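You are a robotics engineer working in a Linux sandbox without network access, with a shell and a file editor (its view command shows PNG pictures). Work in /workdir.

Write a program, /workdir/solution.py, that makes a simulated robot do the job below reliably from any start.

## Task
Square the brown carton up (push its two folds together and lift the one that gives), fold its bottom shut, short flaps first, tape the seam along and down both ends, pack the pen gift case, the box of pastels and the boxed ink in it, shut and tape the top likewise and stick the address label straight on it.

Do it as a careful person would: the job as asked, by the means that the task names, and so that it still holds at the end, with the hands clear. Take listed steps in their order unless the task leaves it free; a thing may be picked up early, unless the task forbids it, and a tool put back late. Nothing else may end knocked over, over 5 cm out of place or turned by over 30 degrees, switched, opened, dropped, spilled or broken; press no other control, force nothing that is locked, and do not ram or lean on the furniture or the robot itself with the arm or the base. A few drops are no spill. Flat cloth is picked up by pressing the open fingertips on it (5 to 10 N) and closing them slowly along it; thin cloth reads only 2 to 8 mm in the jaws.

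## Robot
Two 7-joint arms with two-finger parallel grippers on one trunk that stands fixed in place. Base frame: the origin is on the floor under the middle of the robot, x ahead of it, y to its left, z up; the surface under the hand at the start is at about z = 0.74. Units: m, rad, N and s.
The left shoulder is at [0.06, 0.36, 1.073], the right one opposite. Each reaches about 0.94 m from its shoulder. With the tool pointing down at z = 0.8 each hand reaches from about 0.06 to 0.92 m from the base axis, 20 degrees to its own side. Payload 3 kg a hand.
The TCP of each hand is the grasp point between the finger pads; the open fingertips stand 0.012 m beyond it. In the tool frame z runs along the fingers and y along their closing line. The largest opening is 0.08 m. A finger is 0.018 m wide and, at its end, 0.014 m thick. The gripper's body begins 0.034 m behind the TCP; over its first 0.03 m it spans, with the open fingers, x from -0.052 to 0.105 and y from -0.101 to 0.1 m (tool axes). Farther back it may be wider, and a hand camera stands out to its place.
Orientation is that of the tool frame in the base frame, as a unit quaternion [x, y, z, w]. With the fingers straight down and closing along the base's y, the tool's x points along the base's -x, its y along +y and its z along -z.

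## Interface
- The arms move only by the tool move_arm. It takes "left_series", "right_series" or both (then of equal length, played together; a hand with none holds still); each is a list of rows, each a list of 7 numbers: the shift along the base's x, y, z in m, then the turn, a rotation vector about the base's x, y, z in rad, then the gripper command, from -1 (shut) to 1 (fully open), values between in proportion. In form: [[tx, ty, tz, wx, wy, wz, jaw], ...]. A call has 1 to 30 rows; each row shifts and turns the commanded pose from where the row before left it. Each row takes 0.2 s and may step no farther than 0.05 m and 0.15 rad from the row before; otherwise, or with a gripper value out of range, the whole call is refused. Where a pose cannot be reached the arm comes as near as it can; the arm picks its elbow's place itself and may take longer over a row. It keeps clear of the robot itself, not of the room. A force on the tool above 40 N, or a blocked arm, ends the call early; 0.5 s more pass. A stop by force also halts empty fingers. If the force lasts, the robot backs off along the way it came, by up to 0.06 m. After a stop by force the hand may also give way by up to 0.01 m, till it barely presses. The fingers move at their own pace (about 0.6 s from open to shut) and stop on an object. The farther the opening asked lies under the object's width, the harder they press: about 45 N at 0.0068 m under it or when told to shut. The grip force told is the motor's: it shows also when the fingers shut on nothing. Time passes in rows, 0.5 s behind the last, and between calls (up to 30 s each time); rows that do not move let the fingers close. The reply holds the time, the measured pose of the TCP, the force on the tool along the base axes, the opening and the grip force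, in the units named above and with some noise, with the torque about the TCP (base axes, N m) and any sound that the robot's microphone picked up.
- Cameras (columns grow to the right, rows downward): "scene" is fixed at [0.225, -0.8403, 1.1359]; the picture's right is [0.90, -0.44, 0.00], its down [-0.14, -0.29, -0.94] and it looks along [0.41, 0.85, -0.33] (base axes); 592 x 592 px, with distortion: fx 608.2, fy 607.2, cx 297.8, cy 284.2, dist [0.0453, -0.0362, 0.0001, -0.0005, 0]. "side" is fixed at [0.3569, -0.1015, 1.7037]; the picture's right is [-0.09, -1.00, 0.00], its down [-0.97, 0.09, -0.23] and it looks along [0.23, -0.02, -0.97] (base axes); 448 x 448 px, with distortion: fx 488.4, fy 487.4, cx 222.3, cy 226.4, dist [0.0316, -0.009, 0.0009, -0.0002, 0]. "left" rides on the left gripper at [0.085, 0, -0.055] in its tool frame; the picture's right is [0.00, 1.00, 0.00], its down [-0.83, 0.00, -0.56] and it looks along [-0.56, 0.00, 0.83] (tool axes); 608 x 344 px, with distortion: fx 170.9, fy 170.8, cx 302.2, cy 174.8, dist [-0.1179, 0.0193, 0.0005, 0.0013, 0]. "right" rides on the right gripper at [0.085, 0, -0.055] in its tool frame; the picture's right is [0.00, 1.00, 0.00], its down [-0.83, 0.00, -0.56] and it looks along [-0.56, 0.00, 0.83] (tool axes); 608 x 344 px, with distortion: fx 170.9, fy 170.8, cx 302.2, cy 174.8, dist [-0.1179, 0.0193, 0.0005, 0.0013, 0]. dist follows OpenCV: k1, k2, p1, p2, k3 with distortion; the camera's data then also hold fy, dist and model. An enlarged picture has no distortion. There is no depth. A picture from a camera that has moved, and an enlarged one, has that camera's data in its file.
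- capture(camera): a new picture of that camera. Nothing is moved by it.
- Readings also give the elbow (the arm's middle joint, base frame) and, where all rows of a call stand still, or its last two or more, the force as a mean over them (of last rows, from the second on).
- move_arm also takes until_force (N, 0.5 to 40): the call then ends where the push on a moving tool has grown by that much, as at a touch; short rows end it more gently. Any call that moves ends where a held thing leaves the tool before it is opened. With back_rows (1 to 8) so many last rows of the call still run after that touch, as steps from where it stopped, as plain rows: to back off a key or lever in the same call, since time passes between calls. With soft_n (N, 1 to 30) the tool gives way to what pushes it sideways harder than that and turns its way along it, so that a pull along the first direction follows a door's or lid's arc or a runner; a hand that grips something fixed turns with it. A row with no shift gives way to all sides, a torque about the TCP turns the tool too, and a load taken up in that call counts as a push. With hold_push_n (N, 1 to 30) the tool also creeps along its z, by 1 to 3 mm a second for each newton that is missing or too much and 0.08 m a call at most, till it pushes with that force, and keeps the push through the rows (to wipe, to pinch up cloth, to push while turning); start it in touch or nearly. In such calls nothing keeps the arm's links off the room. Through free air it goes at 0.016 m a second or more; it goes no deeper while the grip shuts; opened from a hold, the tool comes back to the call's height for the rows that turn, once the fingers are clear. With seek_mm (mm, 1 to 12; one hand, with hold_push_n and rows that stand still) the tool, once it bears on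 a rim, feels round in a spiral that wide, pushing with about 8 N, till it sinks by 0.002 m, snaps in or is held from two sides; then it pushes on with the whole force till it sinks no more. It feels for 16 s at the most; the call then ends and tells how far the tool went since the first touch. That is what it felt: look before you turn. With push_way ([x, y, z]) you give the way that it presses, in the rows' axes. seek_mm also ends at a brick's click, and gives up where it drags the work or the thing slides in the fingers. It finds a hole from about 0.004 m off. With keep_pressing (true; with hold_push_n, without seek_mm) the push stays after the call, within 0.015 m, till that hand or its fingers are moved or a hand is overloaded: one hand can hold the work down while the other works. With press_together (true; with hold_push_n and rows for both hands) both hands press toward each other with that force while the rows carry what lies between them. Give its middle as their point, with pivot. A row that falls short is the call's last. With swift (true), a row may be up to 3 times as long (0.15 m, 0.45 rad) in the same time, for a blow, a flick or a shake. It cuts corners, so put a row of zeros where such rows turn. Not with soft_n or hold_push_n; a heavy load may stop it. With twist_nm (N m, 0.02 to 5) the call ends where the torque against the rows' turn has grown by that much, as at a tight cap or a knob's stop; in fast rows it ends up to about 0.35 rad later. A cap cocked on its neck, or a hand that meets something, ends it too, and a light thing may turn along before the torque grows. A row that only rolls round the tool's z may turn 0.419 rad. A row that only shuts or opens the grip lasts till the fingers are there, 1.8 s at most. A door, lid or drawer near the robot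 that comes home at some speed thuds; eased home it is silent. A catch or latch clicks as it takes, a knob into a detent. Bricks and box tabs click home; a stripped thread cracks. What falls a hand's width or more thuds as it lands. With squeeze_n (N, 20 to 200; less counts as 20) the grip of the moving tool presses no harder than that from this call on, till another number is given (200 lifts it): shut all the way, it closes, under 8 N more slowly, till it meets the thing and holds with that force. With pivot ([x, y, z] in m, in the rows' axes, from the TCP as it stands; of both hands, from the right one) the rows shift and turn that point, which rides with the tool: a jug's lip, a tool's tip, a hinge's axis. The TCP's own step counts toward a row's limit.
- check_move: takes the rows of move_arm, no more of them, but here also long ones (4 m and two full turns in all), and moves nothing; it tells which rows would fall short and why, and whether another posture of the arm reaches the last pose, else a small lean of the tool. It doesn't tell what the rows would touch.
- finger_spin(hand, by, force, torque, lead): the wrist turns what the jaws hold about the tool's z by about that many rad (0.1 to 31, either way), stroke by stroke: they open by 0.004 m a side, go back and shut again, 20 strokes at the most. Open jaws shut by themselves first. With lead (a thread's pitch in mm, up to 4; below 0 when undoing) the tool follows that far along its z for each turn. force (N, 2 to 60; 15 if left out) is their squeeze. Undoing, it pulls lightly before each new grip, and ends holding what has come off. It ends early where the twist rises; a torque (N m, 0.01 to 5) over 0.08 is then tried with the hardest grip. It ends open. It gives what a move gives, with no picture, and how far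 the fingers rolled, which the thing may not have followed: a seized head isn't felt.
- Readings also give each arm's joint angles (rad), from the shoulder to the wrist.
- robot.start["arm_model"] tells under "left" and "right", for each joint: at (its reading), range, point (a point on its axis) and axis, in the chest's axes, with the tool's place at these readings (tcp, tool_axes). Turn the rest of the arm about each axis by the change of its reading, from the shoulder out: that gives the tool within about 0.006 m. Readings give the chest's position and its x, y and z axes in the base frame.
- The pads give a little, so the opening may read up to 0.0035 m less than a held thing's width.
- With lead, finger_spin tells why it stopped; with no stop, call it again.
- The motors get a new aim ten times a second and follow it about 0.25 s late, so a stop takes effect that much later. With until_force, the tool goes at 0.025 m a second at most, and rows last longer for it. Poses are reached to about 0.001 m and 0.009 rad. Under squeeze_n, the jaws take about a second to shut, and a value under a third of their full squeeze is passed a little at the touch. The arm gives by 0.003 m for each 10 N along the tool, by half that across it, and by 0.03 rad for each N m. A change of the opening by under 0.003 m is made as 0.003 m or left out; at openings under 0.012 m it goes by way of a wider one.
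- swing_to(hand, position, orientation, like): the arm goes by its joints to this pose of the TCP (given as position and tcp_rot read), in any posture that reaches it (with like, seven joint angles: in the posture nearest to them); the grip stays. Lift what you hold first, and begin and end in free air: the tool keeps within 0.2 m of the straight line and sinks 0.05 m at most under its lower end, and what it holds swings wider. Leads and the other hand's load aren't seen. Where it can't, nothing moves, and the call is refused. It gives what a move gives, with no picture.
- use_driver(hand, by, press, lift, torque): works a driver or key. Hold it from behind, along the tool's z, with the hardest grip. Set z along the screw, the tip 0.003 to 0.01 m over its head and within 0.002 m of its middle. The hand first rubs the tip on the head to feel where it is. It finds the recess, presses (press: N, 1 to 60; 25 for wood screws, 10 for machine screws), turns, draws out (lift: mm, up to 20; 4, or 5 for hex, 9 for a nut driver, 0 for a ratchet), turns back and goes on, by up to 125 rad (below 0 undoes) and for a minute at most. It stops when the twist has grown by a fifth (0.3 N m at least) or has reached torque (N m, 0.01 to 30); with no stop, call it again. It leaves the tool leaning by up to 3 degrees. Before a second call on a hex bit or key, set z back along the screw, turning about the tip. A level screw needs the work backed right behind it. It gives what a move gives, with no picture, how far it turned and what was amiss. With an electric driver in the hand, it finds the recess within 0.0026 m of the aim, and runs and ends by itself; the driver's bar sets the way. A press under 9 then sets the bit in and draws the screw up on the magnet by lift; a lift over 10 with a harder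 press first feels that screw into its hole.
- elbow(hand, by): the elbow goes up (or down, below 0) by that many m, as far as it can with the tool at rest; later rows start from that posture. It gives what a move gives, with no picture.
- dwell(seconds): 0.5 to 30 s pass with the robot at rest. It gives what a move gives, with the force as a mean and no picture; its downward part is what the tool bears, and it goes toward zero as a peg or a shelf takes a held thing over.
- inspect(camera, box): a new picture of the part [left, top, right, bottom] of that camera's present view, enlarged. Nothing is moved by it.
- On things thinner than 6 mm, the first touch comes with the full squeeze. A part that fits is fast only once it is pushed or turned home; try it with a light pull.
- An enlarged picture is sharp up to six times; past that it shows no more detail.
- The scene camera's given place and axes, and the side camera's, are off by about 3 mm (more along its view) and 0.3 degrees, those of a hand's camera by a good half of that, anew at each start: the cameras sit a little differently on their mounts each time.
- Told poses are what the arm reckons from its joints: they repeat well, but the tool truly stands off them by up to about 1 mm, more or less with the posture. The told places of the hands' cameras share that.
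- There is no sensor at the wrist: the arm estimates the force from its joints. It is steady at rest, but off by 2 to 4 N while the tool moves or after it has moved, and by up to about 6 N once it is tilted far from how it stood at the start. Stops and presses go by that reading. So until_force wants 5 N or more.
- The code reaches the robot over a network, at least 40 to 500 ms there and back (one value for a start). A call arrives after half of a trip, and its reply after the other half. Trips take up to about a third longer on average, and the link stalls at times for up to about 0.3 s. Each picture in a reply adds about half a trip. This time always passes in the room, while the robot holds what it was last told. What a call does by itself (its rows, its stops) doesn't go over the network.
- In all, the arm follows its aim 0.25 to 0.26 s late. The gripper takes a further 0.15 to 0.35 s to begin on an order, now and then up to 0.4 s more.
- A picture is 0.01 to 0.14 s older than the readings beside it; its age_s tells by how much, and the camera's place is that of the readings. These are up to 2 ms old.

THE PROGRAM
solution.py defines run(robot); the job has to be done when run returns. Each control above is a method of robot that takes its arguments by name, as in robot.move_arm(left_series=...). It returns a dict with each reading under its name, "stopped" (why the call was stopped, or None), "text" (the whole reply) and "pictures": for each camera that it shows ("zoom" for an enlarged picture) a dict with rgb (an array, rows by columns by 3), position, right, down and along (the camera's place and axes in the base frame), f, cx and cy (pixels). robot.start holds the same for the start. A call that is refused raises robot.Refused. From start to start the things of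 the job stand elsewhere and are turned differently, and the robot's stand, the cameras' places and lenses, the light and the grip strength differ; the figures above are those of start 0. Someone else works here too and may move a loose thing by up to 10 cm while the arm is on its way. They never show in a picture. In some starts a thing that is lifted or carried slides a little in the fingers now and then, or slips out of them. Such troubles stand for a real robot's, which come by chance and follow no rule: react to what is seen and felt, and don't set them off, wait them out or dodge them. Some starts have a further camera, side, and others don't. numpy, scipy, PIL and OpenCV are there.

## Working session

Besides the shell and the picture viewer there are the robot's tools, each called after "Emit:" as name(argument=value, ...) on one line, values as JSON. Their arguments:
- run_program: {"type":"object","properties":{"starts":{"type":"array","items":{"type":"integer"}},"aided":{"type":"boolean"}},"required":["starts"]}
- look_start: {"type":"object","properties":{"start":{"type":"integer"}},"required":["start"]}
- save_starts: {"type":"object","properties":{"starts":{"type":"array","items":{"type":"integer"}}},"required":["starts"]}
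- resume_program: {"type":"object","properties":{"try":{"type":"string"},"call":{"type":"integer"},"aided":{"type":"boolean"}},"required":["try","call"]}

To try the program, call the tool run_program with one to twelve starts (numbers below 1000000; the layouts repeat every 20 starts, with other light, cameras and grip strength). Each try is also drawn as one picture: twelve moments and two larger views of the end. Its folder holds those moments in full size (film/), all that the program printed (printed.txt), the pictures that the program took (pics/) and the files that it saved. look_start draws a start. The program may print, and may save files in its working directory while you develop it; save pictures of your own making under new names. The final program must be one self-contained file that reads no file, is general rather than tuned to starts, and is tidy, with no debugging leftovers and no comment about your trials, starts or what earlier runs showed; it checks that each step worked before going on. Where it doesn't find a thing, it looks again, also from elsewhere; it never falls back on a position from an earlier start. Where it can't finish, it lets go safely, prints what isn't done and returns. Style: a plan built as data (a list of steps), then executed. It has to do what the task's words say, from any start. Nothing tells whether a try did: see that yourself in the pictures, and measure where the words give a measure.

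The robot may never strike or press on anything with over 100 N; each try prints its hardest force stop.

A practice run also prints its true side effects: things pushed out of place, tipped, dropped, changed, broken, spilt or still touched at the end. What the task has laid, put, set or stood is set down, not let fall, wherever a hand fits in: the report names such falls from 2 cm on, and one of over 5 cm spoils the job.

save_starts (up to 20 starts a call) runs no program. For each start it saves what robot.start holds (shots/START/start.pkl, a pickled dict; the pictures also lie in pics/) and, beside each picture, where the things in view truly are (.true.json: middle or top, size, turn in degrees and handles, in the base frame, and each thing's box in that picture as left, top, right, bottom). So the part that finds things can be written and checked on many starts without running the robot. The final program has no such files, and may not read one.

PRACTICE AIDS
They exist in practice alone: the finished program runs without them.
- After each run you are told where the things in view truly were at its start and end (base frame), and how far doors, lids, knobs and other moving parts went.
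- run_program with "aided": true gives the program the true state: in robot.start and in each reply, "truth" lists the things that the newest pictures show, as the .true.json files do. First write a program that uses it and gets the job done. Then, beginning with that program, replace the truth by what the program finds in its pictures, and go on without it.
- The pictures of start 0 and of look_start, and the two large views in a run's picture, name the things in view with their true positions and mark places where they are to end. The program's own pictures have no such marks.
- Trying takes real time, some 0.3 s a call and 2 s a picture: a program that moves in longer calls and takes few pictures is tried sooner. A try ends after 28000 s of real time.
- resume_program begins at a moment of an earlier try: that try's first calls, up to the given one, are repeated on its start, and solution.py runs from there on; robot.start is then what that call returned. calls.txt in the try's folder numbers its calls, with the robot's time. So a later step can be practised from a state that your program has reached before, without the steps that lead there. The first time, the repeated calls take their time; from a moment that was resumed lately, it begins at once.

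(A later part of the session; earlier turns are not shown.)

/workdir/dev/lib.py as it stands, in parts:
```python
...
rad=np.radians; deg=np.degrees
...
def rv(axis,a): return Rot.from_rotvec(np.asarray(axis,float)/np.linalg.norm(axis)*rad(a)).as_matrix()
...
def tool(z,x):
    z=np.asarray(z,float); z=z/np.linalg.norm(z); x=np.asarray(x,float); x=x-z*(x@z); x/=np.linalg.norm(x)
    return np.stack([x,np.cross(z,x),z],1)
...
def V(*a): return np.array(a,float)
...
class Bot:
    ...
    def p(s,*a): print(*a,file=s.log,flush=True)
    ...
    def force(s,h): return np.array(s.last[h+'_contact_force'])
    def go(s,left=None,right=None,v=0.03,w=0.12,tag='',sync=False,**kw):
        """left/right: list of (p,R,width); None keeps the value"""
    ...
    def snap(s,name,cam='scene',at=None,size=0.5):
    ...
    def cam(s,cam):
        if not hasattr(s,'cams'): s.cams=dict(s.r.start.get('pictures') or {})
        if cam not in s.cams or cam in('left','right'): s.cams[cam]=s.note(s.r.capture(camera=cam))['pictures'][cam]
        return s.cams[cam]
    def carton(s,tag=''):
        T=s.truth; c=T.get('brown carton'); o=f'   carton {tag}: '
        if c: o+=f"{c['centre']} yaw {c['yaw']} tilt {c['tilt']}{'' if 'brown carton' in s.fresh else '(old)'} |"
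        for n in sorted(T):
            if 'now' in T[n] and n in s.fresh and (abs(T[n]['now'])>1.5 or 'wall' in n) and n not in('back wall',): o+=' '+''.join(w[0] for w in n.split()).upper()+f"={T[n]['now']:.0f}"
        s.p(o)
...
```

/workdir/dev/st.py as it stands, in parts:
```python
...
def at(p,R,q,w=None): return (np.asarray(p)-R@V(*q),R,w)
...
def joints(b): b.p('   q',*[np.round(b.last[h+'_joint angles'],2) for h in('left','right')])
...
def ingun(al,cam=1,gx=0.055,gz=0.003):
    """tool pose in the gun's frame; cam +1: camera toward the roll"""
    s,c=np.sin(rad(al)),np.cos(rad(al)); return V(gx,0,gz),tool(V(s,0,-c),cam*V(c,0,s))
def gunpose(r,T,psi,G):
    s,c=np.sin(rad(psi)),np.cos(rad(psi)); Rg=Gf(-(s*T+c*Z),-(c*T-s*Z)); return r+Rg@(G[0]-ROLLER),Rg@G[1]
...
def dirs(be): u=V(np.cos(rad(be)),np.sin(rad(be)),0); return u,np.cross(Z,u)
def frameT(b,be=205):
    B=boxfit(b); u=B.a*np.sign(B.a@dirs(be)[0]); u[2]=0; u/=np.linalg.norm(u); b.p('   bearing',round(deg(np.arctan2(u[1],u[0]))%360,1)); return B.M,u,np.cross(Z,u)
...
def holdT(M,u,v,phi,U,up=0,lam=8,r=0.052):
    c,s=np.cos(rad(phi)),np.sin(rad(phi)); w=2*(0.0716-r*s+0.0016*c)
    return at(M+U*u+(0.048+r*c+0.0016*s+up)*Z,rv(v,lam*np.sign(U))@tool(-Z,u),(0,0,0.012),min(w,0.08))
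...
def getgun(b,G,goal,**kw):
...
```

```bash
cd /workdir; dev/see
```

```text
/workdir/runs/083_start15
   box M[ 0.51  -0.211  0.79 ] a[ 0.94  0.34 -0.  ] b[ 0.34 -0.94  0.  ] th87.9 2e-06
   bearing 200.1
[681]  |L 462,-80,1040 e0,0,0 0d F0,2,0 |R 578,-401,1040 e-1,-1,0 0d F-1,1,-1
[684]  |R 578,-399,1040 e-1,0,0 0d F1,1,0
[688] over |L 490,-43,968 e-1,0,1 0d F-1,0,-1 |R 529,-380,968 e0,0,1 0d F0,2,-2
   q [-0.48  0.44  1.28  2.42  0.52 -0.07 -1.13] [-0.89  0.18  0.65  2.19  0.51  1.28 -2.42]
[691] beside |L 490,-42,828 e-1,1,0 0d F0,0,-1 |R 529,-380,828 e0,0,0 0d F-1,2,-3
   q [-0.21  0.85  0.96  2.36  0.36 -0.37 -1.24] [-0.8   0.51  0.57  2.21  0.4   0.97 -2.47]
[693] under |L 501,-70,828 e-1,1,1 0d F0,0,-1 |R 519,-352,828 e0,0,0 0d F0,0,-3
   carton : [0.483, -0.145, 0.79] yaw 20.0 tilt 90 | BBF=90 BTF=-78 FBF=90 FTF=-79 LBF=90 LTF=88 LW=88 RBF=90 RTF=87 RW=88
[695] to-75 |L 501,-69,848 e-1,2,1 0d F-1,0,-1 |R 519,-353,848 e0,0,0 0d F0,1,-2
   carton : [0.483, -0.145, 0.79] yaw 20.0 tilt 90 | BBF=90 BTF=-66 FBF=90 FTF=-68 LBF=90 LTF=88 LW=88 RBF=90 RTF=87 RW=88
[698] to-55 |L 503,-77,866 e-1,1,0 0d F-1,1,-2 |R 516,-346,867 e0,0,1 0d F1,1,-3
   carton : [0.483, -0.145, 0.79] yaw 20.0 tilt 90 | BBF=90 BTF=-52 FBF=90 FTF=-52 LBF=90 LTF=88 LW=88 RBF=90 RTF=87 RW=88
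[700] to-35 |L 507,-89,884 e-1,1,1 0d F-1,0,-2 |R 512,-335,882 e0,-1,0 0d F-1,-1,-3
   carton : [0.483, -0.145, 0.79] yaw 20.0 tilt 90 | BBF=90 BTF=-35 FBF=90 FTF=-35 LBF=90 LTF=88 LW=88 RBF=90 RTF=87 RW=88
[703] to-15 |L 513,-104,895 e0,1,1 0d F-1,3,-2 |R 505,-318,894 e-1,-1,0 0d F0,-1,-3
   carton : [0.483, -0.144, 0.79] yaw 20.0 tilt 90 | BBF=90 BTF=-15 FBF=90 FTF=-15 LBF=90 LTF=88 LW=88 RBF=90 RTF=87 RW=88
[710] to90 |L 536,-168,854 e-1,1,5 0d F-1,2,6 |R 483,-254,854 e0,-1,4 0d F0,-1,8
   carton : [0.484, -0.144, 0.79] yaw 20.0 tilt 90 | BBF=90 BTF=90 FBF=90 FTF=90 LBF=90 LTF=90 LW=88 RBF=90 RTF=90 RW=88
   q [ 0.72  0.66  0.12  1.82  0.24  0.32 -0.63] [-0.6   0.2   0.74  2.54  0.45  0.58 -2.17]
[723] off |L 575,-97,979 e-1,1,1 0d F1,0,-2 |R 445,-325,978 e0,0,0 0d F-1,1,-2
   carton : [0.484, -0.144, 0.79] yaw 20.0 tilt 90 | BBF=90 BTF=36 FBF=90 FTF=35 LBF=90 LTF=88 LW=88 RBF=90 RTF=88 RW=88
   box M[ 0.51  -0.211  0.79 ] a[0.94 0.33 0.  ] b[ 0.33 -0.94  0.  ] th88.1 3e-06
   bearing 199.5
```

```bash
cd /workdir; cat runs/061_start15/solution.py; cat runs/061_start15/log.txt | cut -c1-200; echo ------; cat runs/072_start15/solution.py; cat runs/072_start15/log.txt | cut -c1-200; tail -3 runs/083_start15/calls.txt
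```

```text
import sys; sys.path.insert(0,'/workdir/dev')
from st import *
@guard
def run(b):
    M=V(0.5,-0.2,0.859); u,v=dirs(203.8); T=u; top=M[2]+0.0496; G=ingun(0,-1,0.06,0)
    P=lambda a,z,psi,s=0:gunpose(V(M[0],M[1],top)+a*T+z*Z+s*v,T,psi,G)
    H=lambda *a,**k:holdT(M,u,v,*a,**k)
    hold=dict(left=(None,))
    if b.last['right_opening']<0.015: raise Abort
    b.go(left=H(90,0.04,up=-0.011),tag='more')
    b.go(right=P(-0.10,-0.055,-15),v=0.002,until_force=5,tag='touch',**hold)
    a=(b.cmd['right'][0]-P(0,-0.055,-15)[0])@T; b.p('a',a); a+=0.006
    b.go(right=P(a,-0.055,-15),v=0.003,tag='press',**hold)
    b.go(right=P(a,-0.03,-15),v=0.005,tag='up',**hold); b.cam('left'); b.carton()
    b.go(right=P(a,-0.005,-15),v=0.005,tag='up',**hold)
    b.go(right=[P(a,0.008,-15),P(a+0.003,0.017,-13),P(-0.095,0.02,-8)],v=0.004,w=0.05,tag='corner',**hold)
    b.go(right=P(-0.095,0.0,-8),v=0.002,until_force=6,tag='down',**hold)
    z=(b.cmd['right'][0]-P(-0.095,0,-8)[0])@Z; b.p('z',z); z-=0.002
    b.go(right=P(-0.085,z,-2),v=0.004,w=0.04,tag='top',**hold); b.snap('top',at=M,size=0.4); b.carton()
    b.go(left=[H(90,0.04,up=0.03),(H(90,0.04,up=0.08)[0]-0.15*v,)],right=(None,),v=0.02,tag='left off'); b.cam('left'); b.carton()
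    b.go(right=[P(-0.04,z,3),P(0.0,z,6)],v=0.008,w=0.04,tag='seam'); b.cam('left'); b.carton()
    b.go(right=[P(0.05,z,12),P(0.095,z,20)],v=0.008,w=0.04,tag='seam'); joints(b); b.snap('seam',at=M,size=0.4); b.carton()
    b.go(right=P(0.097,z,35),v=0.008,w=0.05,tag='lean'); b.go(right=P(0.1,z,50),v=0.008,w=0.05,tag='lean'); joints(b); b.snap('lean',at=M,size=0.6); b.carton()
[264] more |L 463,-219,922 e1,-2,12 0d F-1,3,35
[267] touch |L 464,-219,925 e0,0,0 0d F-2,1,7 |R 678,-121,1017 e0,0,0 0d F1,3,-7 o22.1/42 STOP row 13 (right hand): F changed by as much as was
a -0.1128284589545101
[269] press |L 462,-221,925 e-2,-2,0 0d F-5,-1,7 |R 674,-123,1018 e2,1,1 1d F6,4,-6 o22.1/42
[271] up |L 462,-221,925 e-2,-2,0 0d F-5,-1,6 |R 674,-122,1043 e1,1,1 1d F8,3,-8 o22.2/42 heard:rip
   carton : [0.471, -0.137, 0.859] yaw -155.0 tilt 90 | BBF=87 BTF=3 FBF=87 LBF=90 LW=88 RBF=90 RW=88
[273] up |L 462,-221,925 e-2,-2,0 0d F-5,-1,6 |R 674,-123,1068 e1,1,1 1d F7,4,-7 o22.2/42 heard:rip
[277] corner |L 462,-220,925 e-1,-1,0 0d F-3,-1,6 |R 643,-137,1100 e0,0,-1 1d F1,1,-7 o22.1/42
[280] down |L 462,-220,923 e0,0,0 0d F-2,0,1 |R 643,-137,1089 e0,0,0 0d F0,2,-7 o22.1/42 STOP row 9 (right hand): F changed by as much as was  heard:rip
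z 0.00809142043078137
[282] top |L 462,-220,923 e0,0,0 0d F-1,0,-1 |R 617,-148,1095 e0,1,2 0d F3,4,4 o22.1/42
   carton : [0.471, -0.136, 0.859] yaw -155.0 tilt 90 | BBF=90 BTF=2 FBF=90 LBF=90 LW=88 RBF=90 RW=88
[286] left off |L 401,-79,1000 e0,1,-1 0d F0,1,-2 |R 617,-148,1094 e0,1,2 0d F3,3,4 o22.1/42
   carton : [0.471, -0.136, 0.859] yaw -155.0 tilt 90 | BBF=90 BTF=2 FBF=90 LBF=90 RBF=90 RW=88
[290] seam |R 517,-194,1098 e0,-1,2 1d F1,4,2 o22.1/42 heard:rip, rip, rip
   carton : [0.471, -0.136, 0.859] yaw -155.0 tilt 90 | BBF=90 BTF=2 FBF=90 LBF=90 RBF=90 RW=88
[295] seam |R 389,-250,1096 e0,-1,1 0d F2,2,-2 o22.1/42 heard:rip, rip, rip
   q [ 0.78  0.09  0.16  2.16 -0.19  0.87  1.48] [-0.68 -0.09  0.41  2.47  1.04  2.04  0.25]
   carton : [0.471, -0.136, 0.859] yaw -155.0 tilt 90 | BBF=90 FBF=90 LBF=90 LW=88 RBF=90 RW=88
[298] lean |R 345,-270,1082 e0,-1,0 0d F1,4,-4 o21.9/42
[301] lean |R 305,-287,1058 e1,-1,0 0d F1,3,-3 o21.9/42
   q [ 0.78  0.09  0.16  2.16 -0.19  0.87  1.48] [-0.72 -0.18  0.29  2.67  0.85  2.06 -0.45]
   carton : [0.471, -0.136, 0.859] yaw -155.0 tilt 90 | BBF=90 BTF=2 FBF=90 LBF=90 RBF=90 RW=88
------
import sys; sys.path.insert(0,'/workdir/dev')
from st import *
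@guard
def run(b):
    M=V(0.4985,-0.202,0.859); u,v=dirs(204.5); T=u; top=M[2]+0.0496; G=ingun(0,-1,0.06,0); C=V(M[0],M[1],top)
    P=lambda a,z,psi,s=0:gunpose(C+a*T+z*Z+s*v,T,psi,G)
    H=lambda up:at(M-0.04*u+(0.0496+up)*Z,rv(v,-6)@tool(-Z,u),(0,0,0.012),0.06)
    b.go(left=[H(0.08),H(0.01)],right=P(0.1,0.005,50),v=0.02,tag='left on'); b.go(left=H(-0.01),right=(None,),v=0.004,tag='hold')
    hold=dict(left=H(-0.01)); show=b.show; b.show=lambda *a,**k:None
    way=[(104,5,50),(108,5,50),(111,5,50),(113.5,4.5,51),(115.5,3,53),(117,1,55),(117.5,-2,57),(116.5,-5,60),(115,-8,63),(114,-12,65)]+[(114,z,68) for z in range(-17,-63,-5)]
    for a,z,psi in way:
        r=b.go(right=P(a/1000,z/1000,psi),v=0.003,w=0.04,**hold); F=b.force('right')-V(0,2,-7); FL=b.force('left')
        b.p(a,z,psi,f"T{F@T:.0f} Z{F[2]:.0f} L{FL@T:.0f} o{r['right_opening']*1000:.1f}",r.get('heard') or '')
    b.show=show
    b.go(right=P(0.121,-0.062,55),v=0.008,w=0.06,tag='lean',**hold)
    b.go(right=P(0.124,-0.066,42),v=0.008,w=0.06,tag='lean',**hold)
    b.go(right=P(0.14,-0.07,42),v=0.004,**hold)
    b.go(right=[P(0.14,0.05,35)],left=H(0.05),v=0.02)
    b.go(right=[P(0.0,0.1,10,0.15)],left=(b.cmd['left'][0]+0.05*Z-0.12*v,),v=0.02)
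    b.snap('end',at=M+0.1*u+0.02*Z,size=0.2); b.carton()
[305] left on |L 536,-185,931 e0,-1,0 0d F0,1,0 |R 308,-288,1056 e-1,1,1 1d F0,2,0 o21.9/42
[307] hold |L 537,-187,922 e1,-2,11 1d F-2,1,16 |R 308,-288,1056 e-1,0,1 1d F1,2,0 o21.9/42
104 5 50 T-1 Z7 L1 o21.9 
108 5 50 T-1 Z8 L1 o21.9 
111 5 50 T-1 Z7 L1 o21.9 
113.5 4.5 51 T1 Z9 L1 o21.9 
115.5 3 53 T4 Z4 L1 o21.9 
117 1 55 T3 Z4 L1 o21.9 
117.5 -2 57 T3 Z17 L1 o21.9 
116.5 -5 60 T0 Z2 L-1 o22.2 rip
115 -8 63 T3 Z0 L-1 o22.3 
114 -12 65 T4 Z1 L-1 o22.3 
114 -17 68 T4 Z0 L-1 o22.3 rip
114 -22 68 T4 Z1 L-1 o22.3 
114 -27 68 T5 Z1 L-1 o22.3 
114 -32 68 T5 Z1 L-1 o22.3 
114 -37 68 T4 Z1 L-1 o22.3 rip
114 -42 68 T6 Z1 L-1 o22.3 
114 -47 68 T4 Z1 L-1 o22.3 
114 -52 68 T4 Z0 L-1 o22.3 
114 -57 68 T7 Z0 L-2 o22.3 
114 -62 68 T5 Z0 L-1 o22.3 
[337] lean |L 538,-186,922 e2,-1,11 1d F0,2,15 |R 278,-302,979 e-1,0,1 0d F1,4,-8 o22.3/42
[339] lean |L 538,-186,922 e2,-1,11 1d F0,2,16 |R 305,-289,998 e-1,1,0 0d F-1,3,-7 o22.2/42
[341]  |L 538,-186,922 e2,-1,11 1d F0,2,15 |R 290,-296,994 e-2,0,0 0d F0,3,-7 o22.2/42
[343]  |L 536,-186,971 e0,-1,0 0d F0,1,-1 |R 308,-288,1124 e-1,0,0 0d F0,2,-7 o22.2/42 heard:snap
[347]  |L 486,-76,1021 e0,-1,1 0d F1,1,-2 |R 567,-335,1186 e-1,0,0 0d F0,2,-7 o22.1/42
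   carton : [0.472, -0.135, 0.859] yaw -155.0 tilt 90 | BBF=90 FBF=90 LBF=90 LW=88 RBF=90 RW=88
351 723.2 s move_arm
352 723.6 s capture
353 724.1 s inspect
```

```bash
cd /workdir; cat >> dev/st.py <<'E'
def scoop3(M,u,v,phi,up=0,out=0,du=0.04):
    c,s=np.cos(rad(phi)),np.sin(rad(phi)); o={}
    lam=np.interp(phi,[-80,-45,-15],[42,42,22]); r=np.interp(phi,[-80,-50,0,90],[0.058,0.056,0.056,0.046])
    for h,sg in(('left',-1),('right',1)):
        P=M+sg*du*u+sg*(0.0716-r*s+0.0076*c+out)*v+(0.048+r*c+0.0076*s+up)*Z
        o[h]=at(P,rv(u,-sg*lam)@tool(-Z,sg*v),(-0.003,0,0.0055),0.08)
    return o
E
cat > solution.py <<'E'
import sys; sys.path.insert(0,'/workdir/dev')
from st import *
@guard
def run(b):
    b.cam('left'); M,u,v=frameT(b); M[2]=0.79; T=u; top=M[2]+0.0496; G=ingun(0,-1,0.06,0); C=V(M[0],M[1],top)
    P=lambda a,z,psi,s=0:gunpose(C+a*T+z*Z+s*v,T,psi,G)
    H=lambda *a,**k:holdT(M,u,v,*a,**k)
    b.go(left=(M-0.12*v+0.25*Z,tool(-Z,-v)),right=(M+0.25*v+0.25*Z,tool(-Z,u)))
    b.go(left=(M-0.2*v+0.25*Z,tool(-Z,u))); joints(b)
    getgun(b,G,P(0.0,0.1,0,0.12)); joints(b)
    b.go(right=[P(-0.135,0.1,-8)],v=0.02,tag='above'); joints(b)
    b.go(right=[P(-0.135,-0.05,-8)],v=0.015,tag='beside'); joints(b); b.snap('beside',at=M,size=0.7)
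    b.go(left=[H(35,0.04,up=0.08),H(35,0.04,up=0.015)],tag='left over'); b.go(left=[H(a,0.04) for a in range(35,91,11)],v=0.008,tag='shut'); b.cam('left'); b.carton()
    b.go(left=H(90,0.04,up=-0.009),v=0.003,tag='hold'); b.snap('hold',at=M,size=0.5); b.carton()
E
```

```text
(no output)
```

Emit:
resume_program(try="083_start15", call=351, aided=true)

```text
start 15: the program ran to its end; ended at 769 s after 20 calls; force stops 0; side effects: parcel back top is still touched; parcel front top is still touched; parcel gun is still touched; picture: runs/084_start15/film.png
truly, at the start (base frame, m): brown carton middle [0.477, -0.254, 0.742], turned -92.0 degrees; pen gift case middle [0.391, 0.054, 0.753], turned -81.0 degrees; brown carton inside top [0.435, -0.253, 0.813], turned -92.0 degrees; box of pastels middle [0.493, 0.088, 0.752], turned -50.0 degrees; boxed ink middle [0.499, -0.033, 0.766], turned 167.0 degrees; address label middle [0.676, 0.021, 0.815], turned -76.0 degrees; brown carton back top flap middle [0.555, -0.398, 0.751], turned to 0.0 degrees (shut 90.0, open 0.0); brown carton right top flap middle [0.55, -0.432, 0.744], turned to -0.0 degrees (shut 90.0, open 0.0); brown carton back wall middle [0.471, -0.394, 0.751], turned to 178.0 degrees (shut 90.0, open 0.0); brown carton right wall middle [0.47, -0.429, 0.744], turned to 2.0 degrees (shut 90.0, open 0.0); blue tape gun middle [0.609, -0.6, 0.769], turned 2.0 degrees; label feeder middle [0.702, 0.027, 0.777], turned -76.0 degrees; brown carton back bottom flap middle [0.388, -0.391, 0.751], turned to 0.0 degrees (shut 90.0, open 0.0); brown carton right bottom flap middle [0.39, -0.426, 0.744], turned to -0.0 degrees (shut 90.0, open 0.0); brown carton front top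 flap middle [0.561, -0.258, 0.742], turned to 0.0 degrees (shut 90.0, open 0.0); carton leaflet middle [0.791, -0.285, 0.873], turned -90.0 degrees
truly, at the end (base frame, m): brown carton middle [0.484, -0.144, 0.79], turned 20.0 degrees; pen gift case middle [0.512, -0.243, 0.76], turned -149.0 degrees; boxed ink middle [0.508, -0.195, 0.798], turned -161.0 degrees; address label middle [0.676, 0.021, 0.815], turned -76.0 degrees; brown carton left top flap middle [0.442, -0.234, 0.834], turned to 90.0 degrees (shut 90.0, open 0.0); brown carton front top flap middle [0.495, -0.178, 0.838], turned to 90.3 degrees (shut 90.0, open 0.0); brown carton back top flap middle [0.524, -0.244, 0.838], turned to 90.3 degrees (shut 90.0, open 0.0); blue tape gun middle [0.709, -0.141, 0.922], turned -161.0 degrees; brown carton left wall middle [0.409, -0.247, 0.79], turned to 87.9 degrees (shut 90.0, open 0.0); brown carton back wall middle [0.536, -0.278, 0.79], turned to 92.1 degrees (shut 90.0, open 0.0); brown carton right top flap middle [0.577, -0.188, 0.834], turned to 90.0 degrees (shut 90.0, open 0.0); brown carton front bottom flap middle [0.495, -0.178, 0.742], turned to 90.0 degrees (shut 90.0, open 0.0); brown carton back bottom flap middle [0.524, -0.244, 0.742], turned to 90.0 degrees (shut 90.0, open 0.0); brown carton right bottom flap middle [0.577, -0.188, 0.745], turned to 89.7 degrees (shut 90.0, open 0.0); brown carton right wall middle [0.611, -0.175, 0.79], turned to 87.9 degrees (shut 90.0, open 0.0); carton leaflet middle [0.843, -0.261, 0.873], turned -84.0 degrees
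truly, parts that move: brown carton back top flap turns from 90 (shut) to 0 (open) degrees: 0 at the start, -79.2 to 90.3 on the way, 90.3 at the end; brown carton right top flap turns from 90 (shut) to 0 (open) degrees: -0 at the start, -0 to 90 on the way, 90 at the end; brown carton back wall turns from 90 (shut) to 0 (open) degrees: 178 at the start, 92.1 to 178 on the way, 92.1 at the end; brown carton right wall turns from 90 (shut) to 0 (open) degrees: 2 at the start, 2 to 87.9 on the way, 87.9 at the end; brown carton back bottom flap turns from 90 (shut) to 0 (open) degrees: 0 at the start, 0 to 90 on the way, 90 at the end; brown carton right bottom flap turns from 90 (shut) to 0 (open) degrees: -0 at the start, -0 to 89.7 on the way, 89.7 at the end; brown carton front top flap turns from 90 (shut) to 0 (open) degrees: 0 at the start, -80.3 to 90.3 on the way, 90.3 at the end; brown carton left top flap turns from 90 (shut) to 0 (open) degrees: 87.9 at the start, 87.8 to 90 on the way, 90 at the end
```

```bash
cd /workdir; dev/see
```

```text
/workdir/runs/084_start15
   box M[ 0.51  -0.211  0.79 ] a[0.94 0.33 0.  ] b[ 0.33 -0.94  0.  ] th88.1 3e-06
   bearing 199.5
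[728]  |L 470,-98,1040 e0,0,0 0d F1,1,-1 |R 593,-447,1040 e0,0,0 0d F-1,1,-1
[732]  |L 443,-22,1040 e0,0,0 0d F-1,0,-1
   q [0.76 0.01 0.02 2.13 0.   1.   1.13] [-1.05  0.01  0.89  2.14 -0.01  0.99 -0.49]
[734]  |R 449,-551,1020 e-1,-1,0 0d F0,1,-2
gun [ 0.518 -0.621  0.769] 2.0 0
[737] gun |R 577,-619,809 e-1,0,0 0d F1,1,-2
[739]  |R 577,-619,769 e-1,0,0 0d F1,1,-1
[742] grip |R 577,-619,769 e-1,0,0 0d F0,0,-1 o22.1/42
[743]  |R 577,-618,789 e-1,0,0 0d F-1,1,-6 o22.1/42
[746] lifted |R 577,-619,869 e-1,0,0 1d F-1,0,-5 o22.1/42
[751] upright |R 587,-312,1114 e1,-1,0 1d F0,3,-8 o22.1/42
   q [0.76 0.01 0.02 2.13 0.   1.   1.12] [-0.98  0.54  0.81  1.82  0.93  1.84  0.95]
[755] above |R 698,-147,1107 e1,-2,0 0d F4,2,-8 o22.1/42
   q [0.76 0.01 0.02 2.13 0.   1.   1.13] [-0.56  0.83  0.81  1.45  0.95  1.56  1.27]
[759] beside |R 698,-146,957 e1,-1,1 0d F1,3,-8 o22.1/42
   q [0.76 0.01 0.02 2.13 0.   1.   1.13] [-0.49  1.06  0.72  1.41  0.85  1.5   1.11]
[762] left over |L 470,-226,909 e-1,-1,1 0d F0,2,-2
[766] shut |L 470,-226,855 e0,-1,4 0d F0,2,4
   carton : [0.483, -0.144, 0.79] yaw 20.0 tilt 90 | BBF=90 BTF=87 FBF=90 FTF=88 LTF=90 LW=88 RBF=90 RTF=90 RW=88
[768] hold |L 470,-226,853 e0,-1,10 0d F-5,8,16
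   carton : [0.484, -0.144, 0.79] yaw 20.0 tilt 90 | BBF=90 BTF=90 FBF=90 FTF=90 LTF=90 LW=88 RBF=90 RTF=90 RW=88
```

View /workdir/tmp/v.png

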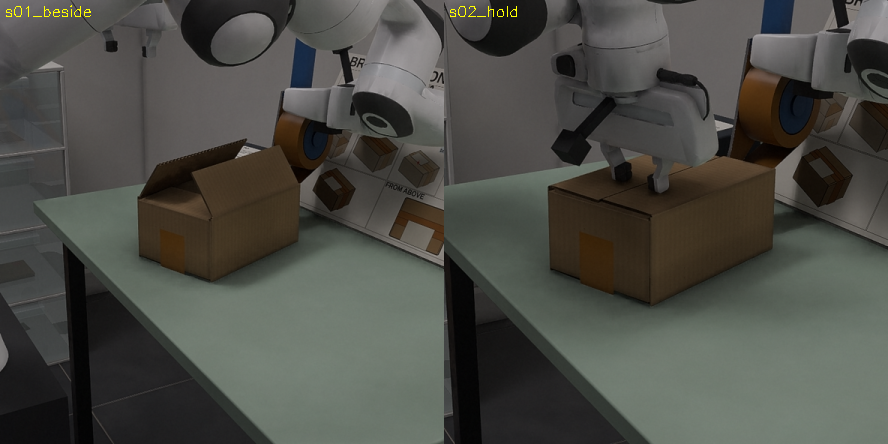

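```bash
cd /workdir; tail -4 runs/084_start15/calls.txt; cat > solution.py <<'E'
import sys; sys.path.insert(0,'/workdir/dev')
from st import *
@guard
def run(b):
    M=V(0.5097,-0.211,0.79); u,v=dirs(199.5); T=u; top=M[2]+0.0496; G=ingun(0,-1,0.06,0); C=V(M[0],M[1],top)
    P=lambda a,z,psi,s=0:gunpose(C+a*T+z*Z+s*v,T,psi,G)
    H=lambda *a,**k:holdT(M,u,v,*a,**k)
    hold=dict(left=H(90,0.04,up=-0.009)); b.w['left']=0.039
    b.go(right=P(-0.10,-0.05,-8),v=0.002,until_force=5,tag='touch',**hold)
    a=(b.cmd['right'][0]-P(0,-0.05,-8)[0])@T; b.p('a',a); a+=0.004
    b.go(right=P(a,-0.05,-8),v=0.003,tag='press',**hold)
    b.go(right=P(a,-0.03,-8),v=0.005,tag='up',**hold)
    b.go(right=P(a,-0.005,-8),v=0.005,tag='up',**hold)
    b.go(right=[P(a,0.008,-8),P(a+0.003,0.019,-8),P(-0.095,0.022,-5)],v=0.004,w=0.05,tag='corner',**hold)
    b.go(right=P(-0.095,0.0,-5),v=0.002,until_force=6,tag='down',**hold)
    z=(b.cmd['right'][0]-P(-0.095,0,-5)[0])@Z; b.p('z',z); z-=0.002
    b.go(right=P(-0.085,z,-2),v=0.004,w=0.04,tag='top',**hold); b.snap('top',at=M,size=0.4); b.carton()
    b.go(left=[H(90,0.04,up=0.03),(H(90,0.04,up=0.08)[0]-0.15*v,)],right=(None,),v=0.02,tag='left off'); b.cam('left'); b.carton()
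    b.go(right=[P(-0.04,z,3),P(0.0,z,6)],v=0.008,w=0.04,tag='seam')
    b.go(right=[P(0.05,z,12),P(0.095,z,20)],v=0.008,w=0.04,tag='seam'); joints(b)
    b.go(right=P(0.1,0.005,50),v=0.008,w=0.05,tag='lean'); joints(b); b.snap('lean',at=M,size=0.6); b.carton()
    H=lambda up:at(M-0.04*u+(0.0496+up)*Z,rv(v,-6)@tool(-Z,u),(0,0,0.012),0.06)
    b.go(left=[H(0.08),H(0.01)],right=P(0.1,0.005,50),v=0.02,tag='left on'); b.go(left=H(-0.01),right=(None,),v=0.004,tag='hold')
    hold=dict(left=H(-0.01)); show=b.show; b.show=lambda *a,**k:None
    way=[(104,5,50),(108,5,50),(111,5,50),(113.5,4.5,51),(115.5,3,53),(117,1,55),(117.5,-2,57),(116.5,-5,60),(115,-8,63),(114,-12,65)]+[(114,z,68) for z in range(-17,-63,-9)]
    for a,z,psi in way:
        r=b.go(right=P(a/1000,z/1000,psi),v=0.003,w=0.04,**hold); F=b.force('right')-V(0,2,-7); FL=b.force('left')
        b.p(a,z,psi,f"T{F@T:.0f} Z{F[2]:.0f} L{FL@T:.0f} o{r['right_opening']*1000:.1f}",r.get('heard') or '')
    b.show=show; joints(b)
    b.go(right=P(0.121,-0.062,55),v=0.008,w=0.06,tag='lean',**hold)
    b.go(right=P(0.124,-0.066,42),v=0.008,w=0.06,tag='lean',**hold)
    b.go(right=P(0.14,-0.07,42),v=0.004,**hold)
    b.go(right=[P(0.14,0.05,35)],left=H(0.05),v=0.02)
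    b.go(right=[P(0.0,0.1,10,0.15)],left=(b.cmd['left'][0]+0.1*Z-0.05*v,),v=0.02)
    b.snap('end',at=M+0.05*u+0.02*Z,size=0.3); b.snap('end','left',at=M+0.05*Z,size=0.3); b.carton()
E
```

```text
368 765.8 s move_arm
369 766.2 s capture
370 767.9 s move_arm
371 768.2 s inspect
```

Emit:
resume_program(try="084_start15", call=370, aided=true)

```text
start 15: the program ran to its end; ended at 827 s after 32 calls; force stops 1, the hardest at 40 N; side effects: parcel back top is still touched; parcel front top is still touched; parcel gun is still touched; picture: runs/085_start15/film.png
truly, at the start (base frame, m): brown carton middle [0.477, -0.254, 0.742], turned -92.0 degrees; pen gift case middle [0.391, 0.054, 0.753], turned -81.0 degrees; brown carton inside top [0.435, -0.253, 0.813], turned -92.0 degrees; box of pastels middle [0.493, 0.088, 0.752], turned -50.0 degrees; boxed ink middle [0.499, -0.033, 0.766], turned 167.0 degrees; address label middle [0.676, 0.021, 0.815], turned -76.0 degrees; brown carton back top flap middle [0.555, -0.398, 0.751], turned to 0.0 degrees (shut 90.0, open 0.0); brown carton right top flap middle [0.55, -0.432, 0.744], turned to -0.0 degrees (shut 90.0, open 0.0); brown carton back wall middle [0.471, -0.394, 0.751], turned to 178.0 degrees (shut 90.0, open 0.0); brown carton right wall middle [0.47, -0.429, 0.744], turned to 2.0 degrees (shut 90.0, open 0.0); blue tape gun middle [0.609, -0.6, 0.769], turned 2.0 degrees; label feeder middle [0.702, 0.027, 0.777], turned -76.0 degrees; brown carton back bottom flap middle [0.388, -0.391, 0.751], turned to 0.0 degrees (shut 90.0, open 0.0); brown carton right bottom flap middle [0.39, -0.426, 0.744], turned to -0.0 degrees (shut 90.0, open 0.0); brown carton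 front top flap middle [0.561, -0.258, 0.742], turned to 0.0 degrees (shut 90.0, open 0.0); carton leaflet middle [0.791, -0.285, 0.873], turned -90.0 degrees
truly, at the end (base frame, m): brown carton middle [0.497, -0.139, 0.79], turned 20.0 degrees; address label middle [0.676, 0.021, 0.815], turned -76.0 degrees; brown carton right top flap middle [0.591, -0.183, 0.834], turned to 90.0 degrees (shut 90.0, open 0.0); brown carton back top flap middle [0.538, -0.239, 0.838], turned to 90.3 degrees (shut 90.0, open 0.0); brown carton front top flap middle [0.509, -0.173, 0.838], turned to 90.3 degrees (shut 90.0, open 0.0); blue tape gun middle [0.29, -0.288, 0.911], turned 21.0 degrees; brown carton back wall middle [0.55, -0.272, 0.79], turned to 92.1 degrees (shut 90.0, open 0.0); brown carton left top flap middle [0.456, -0.229, 0.834], turned to 90.0 degrees (shut 90.0, open 0.0); brown carton left wall middle [0.423, -0.242, 0.79], turned to 87.9 degrees (shut 90.0, open 0.0); label feeder middle [0.702, 0.027, 0.777], turned -76.0 degrees; carton leaflet middle [0.843, -0.261, 0.873], turned -84.0 degrees
truly, parts that move: brown carton back top flap turns from 90 (shut) to 0 (open) degrees: 0 at the start, 0 to 90.4 on the way, 90.3 at the end; brown carton right top flap turns from 90 (shut) to 0 (open) degrees: -0 at the start, -0 to 90.2 on the way, 90 at the end; brown carton back wall turns from 90 (shut) to 0 (open) degrees: 178 at the start, 92.1 to 178 on the way, 92.1 at the end; brown carton right wall turns from 90 (shut) to 0 (open) degrees: 2 at the start, 2 to 2 on the way, 2 at the end; brown carton back bottom flap turns from 90 (shut) to 0 (open) degrees: 0 at the start, 0 to 90 on the way, 90 at the end; brown carton right bottom flap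 turns from 90 (shut) to 0 (open) degrees: -0 at the start, -0 to -0 on the way, -0 at the end; brown carton front top flap turns from 90 (shut) to 0 (open) degrees: 0 at the start, 0 to 90.4 on the way, 90.3 at the end; brown carton left top flap turns from 90 (shut) to 0 (open) degrees: 87.9 at the start, 87.9 to 90.1 on the way, 90 at the end
```

```bash
cd /workdir; dev/see
```

```text
/workdir/runs/085_start15
[769] touch |L 471,-226,855 e0,0,0 0d F-1,2,5 |R 693,-148,956 e0,0,0 0d F1,2,-7 o22.1/42 STOP row 5 (left hand): F changed by as much as was a
a -0.13070252866228443
[771] press |L 471,-226,853 e0,-1,10 0d F-1,4,21 |R 688,-147,957 e0,1,0 0d F1,2,-6 o22.1/42
[772] up |L 471,-226,853 e0,-1,10 0d F-1,5,22 |R 688,-147,977 e0,1,1 0d F1,3,-8 o22.1/42
[774] up |L 471,-226,853 e0,-1,10 0d F-1,5,21 |R 688,-147,1002 e0,1,0 0d F1,2,-9 o22.1/42
[779] corner |L 471,-226,853 e0,-1,10 0d F-1,5,22 |R 650,-161,1032 e0,0,1 0d F2,2,-8 o22.1/41
[781] down |L 471,-226,853 e0,0,0 0d F0,1,1 |R 651,-160,1022 e0,0,0 0d F2,2,-4 o22.1/42 STOP row 8 (right hand): F changed by as much as was  heard:rip
z 0.012761196499194938
[783] top |L 471,-226,853 e0,-1,10 0d F-3,4,19 |R 632,-168,1025 e0,0,2 0d F2,4,-2 o22.1/42
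   carton : [0.484, -0.144, 0.79] yaw 20.0 tilt 90 | BBF=90 BTF=90 FBF=90 FTF=90 LTF=90 LW=88 RTF=90
[787] left off |L 420,-83,930 e0,1,-1 0d F1,1,-2 |R 632,-168,1025 e0,0,2 0d F2,3,-1 o22.1/42
   carton : [0.484, -0.144, 0.79] yaw 20.0 tilt 90 | BBF=90 BTF=90 FBF=90 FTF=90 LTF=90 LW=88 RTF=90
[791] seam |R 529,-204,1029 e0,0,1 0d F3,3,1 o22.1/42 heard:rip, rip, rip
[796] seam |R 398,-250,1027 e0,0,0 0d F1,1,-1 o22.1/42 heard:rip, rip, rip
   q [ 0.94  0.24 -0.03  2.16 -0.19  0.71  1.4 ] [-1.16  0.11  0.9   2.51  1.01  1.82  0.17]
[799] lean |R 313,-280,987 e0,1,0 1d F2,3,-5 o21.9/42 heard:rip
   q [ 0.94  0.24 -0.03  2.16 -0.2   0.71  1.4 ] [-1.22  0.03  0.82  2.7   0.87  1.83 -0.56]
   carton : [0.484, -0.144, 0.79] yaw 20.0 tilt 90 | BBF=90 BTF=90 FBF=90 FTF=90 LTF=90 LW=88 RTF=90
[803] left on |L 547,-197,860 e-1,0,-2 0d F1,1,-1 |R 313,-280,987 e0,1,0 1d F2,3,-3 o21.9/42
[805] hold |L 548,-198,852 e-1,0,11 1d F-7,9,19 |R 313,-279,987 e-1,1,1 1d F2,3,-4 o21.9/42
104 5 50 T-2 Z3 L3 o21.9 
108 5 50 T-3 Z4 L4 o21.9 
111 5 50 T-2 Z4 L3 o21.9 
113.5 4.5 51 T-2 Z6 L3 o21.9 
115.5 3 53 T2 Z7 L3 o21.9 
117 1 55 T1 Z1 L2 o22.1 
117.5 -2 57 T3 Z8 L2 o22.1 
116.5 -5 60 T8 Z13 L-1 o22.1 
115 -8 63 T17 Z20 L-3 o22.1 
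114 -12 65 T18 Z21 L-7 o22.2 
114 -17 68 T22 Z20 L-9 o22.5 
114 -26 68 T27 Z22 L-12 o23.4 
114 -35 68 T24 Z20 L-14 o24.4 
ABORT 
```

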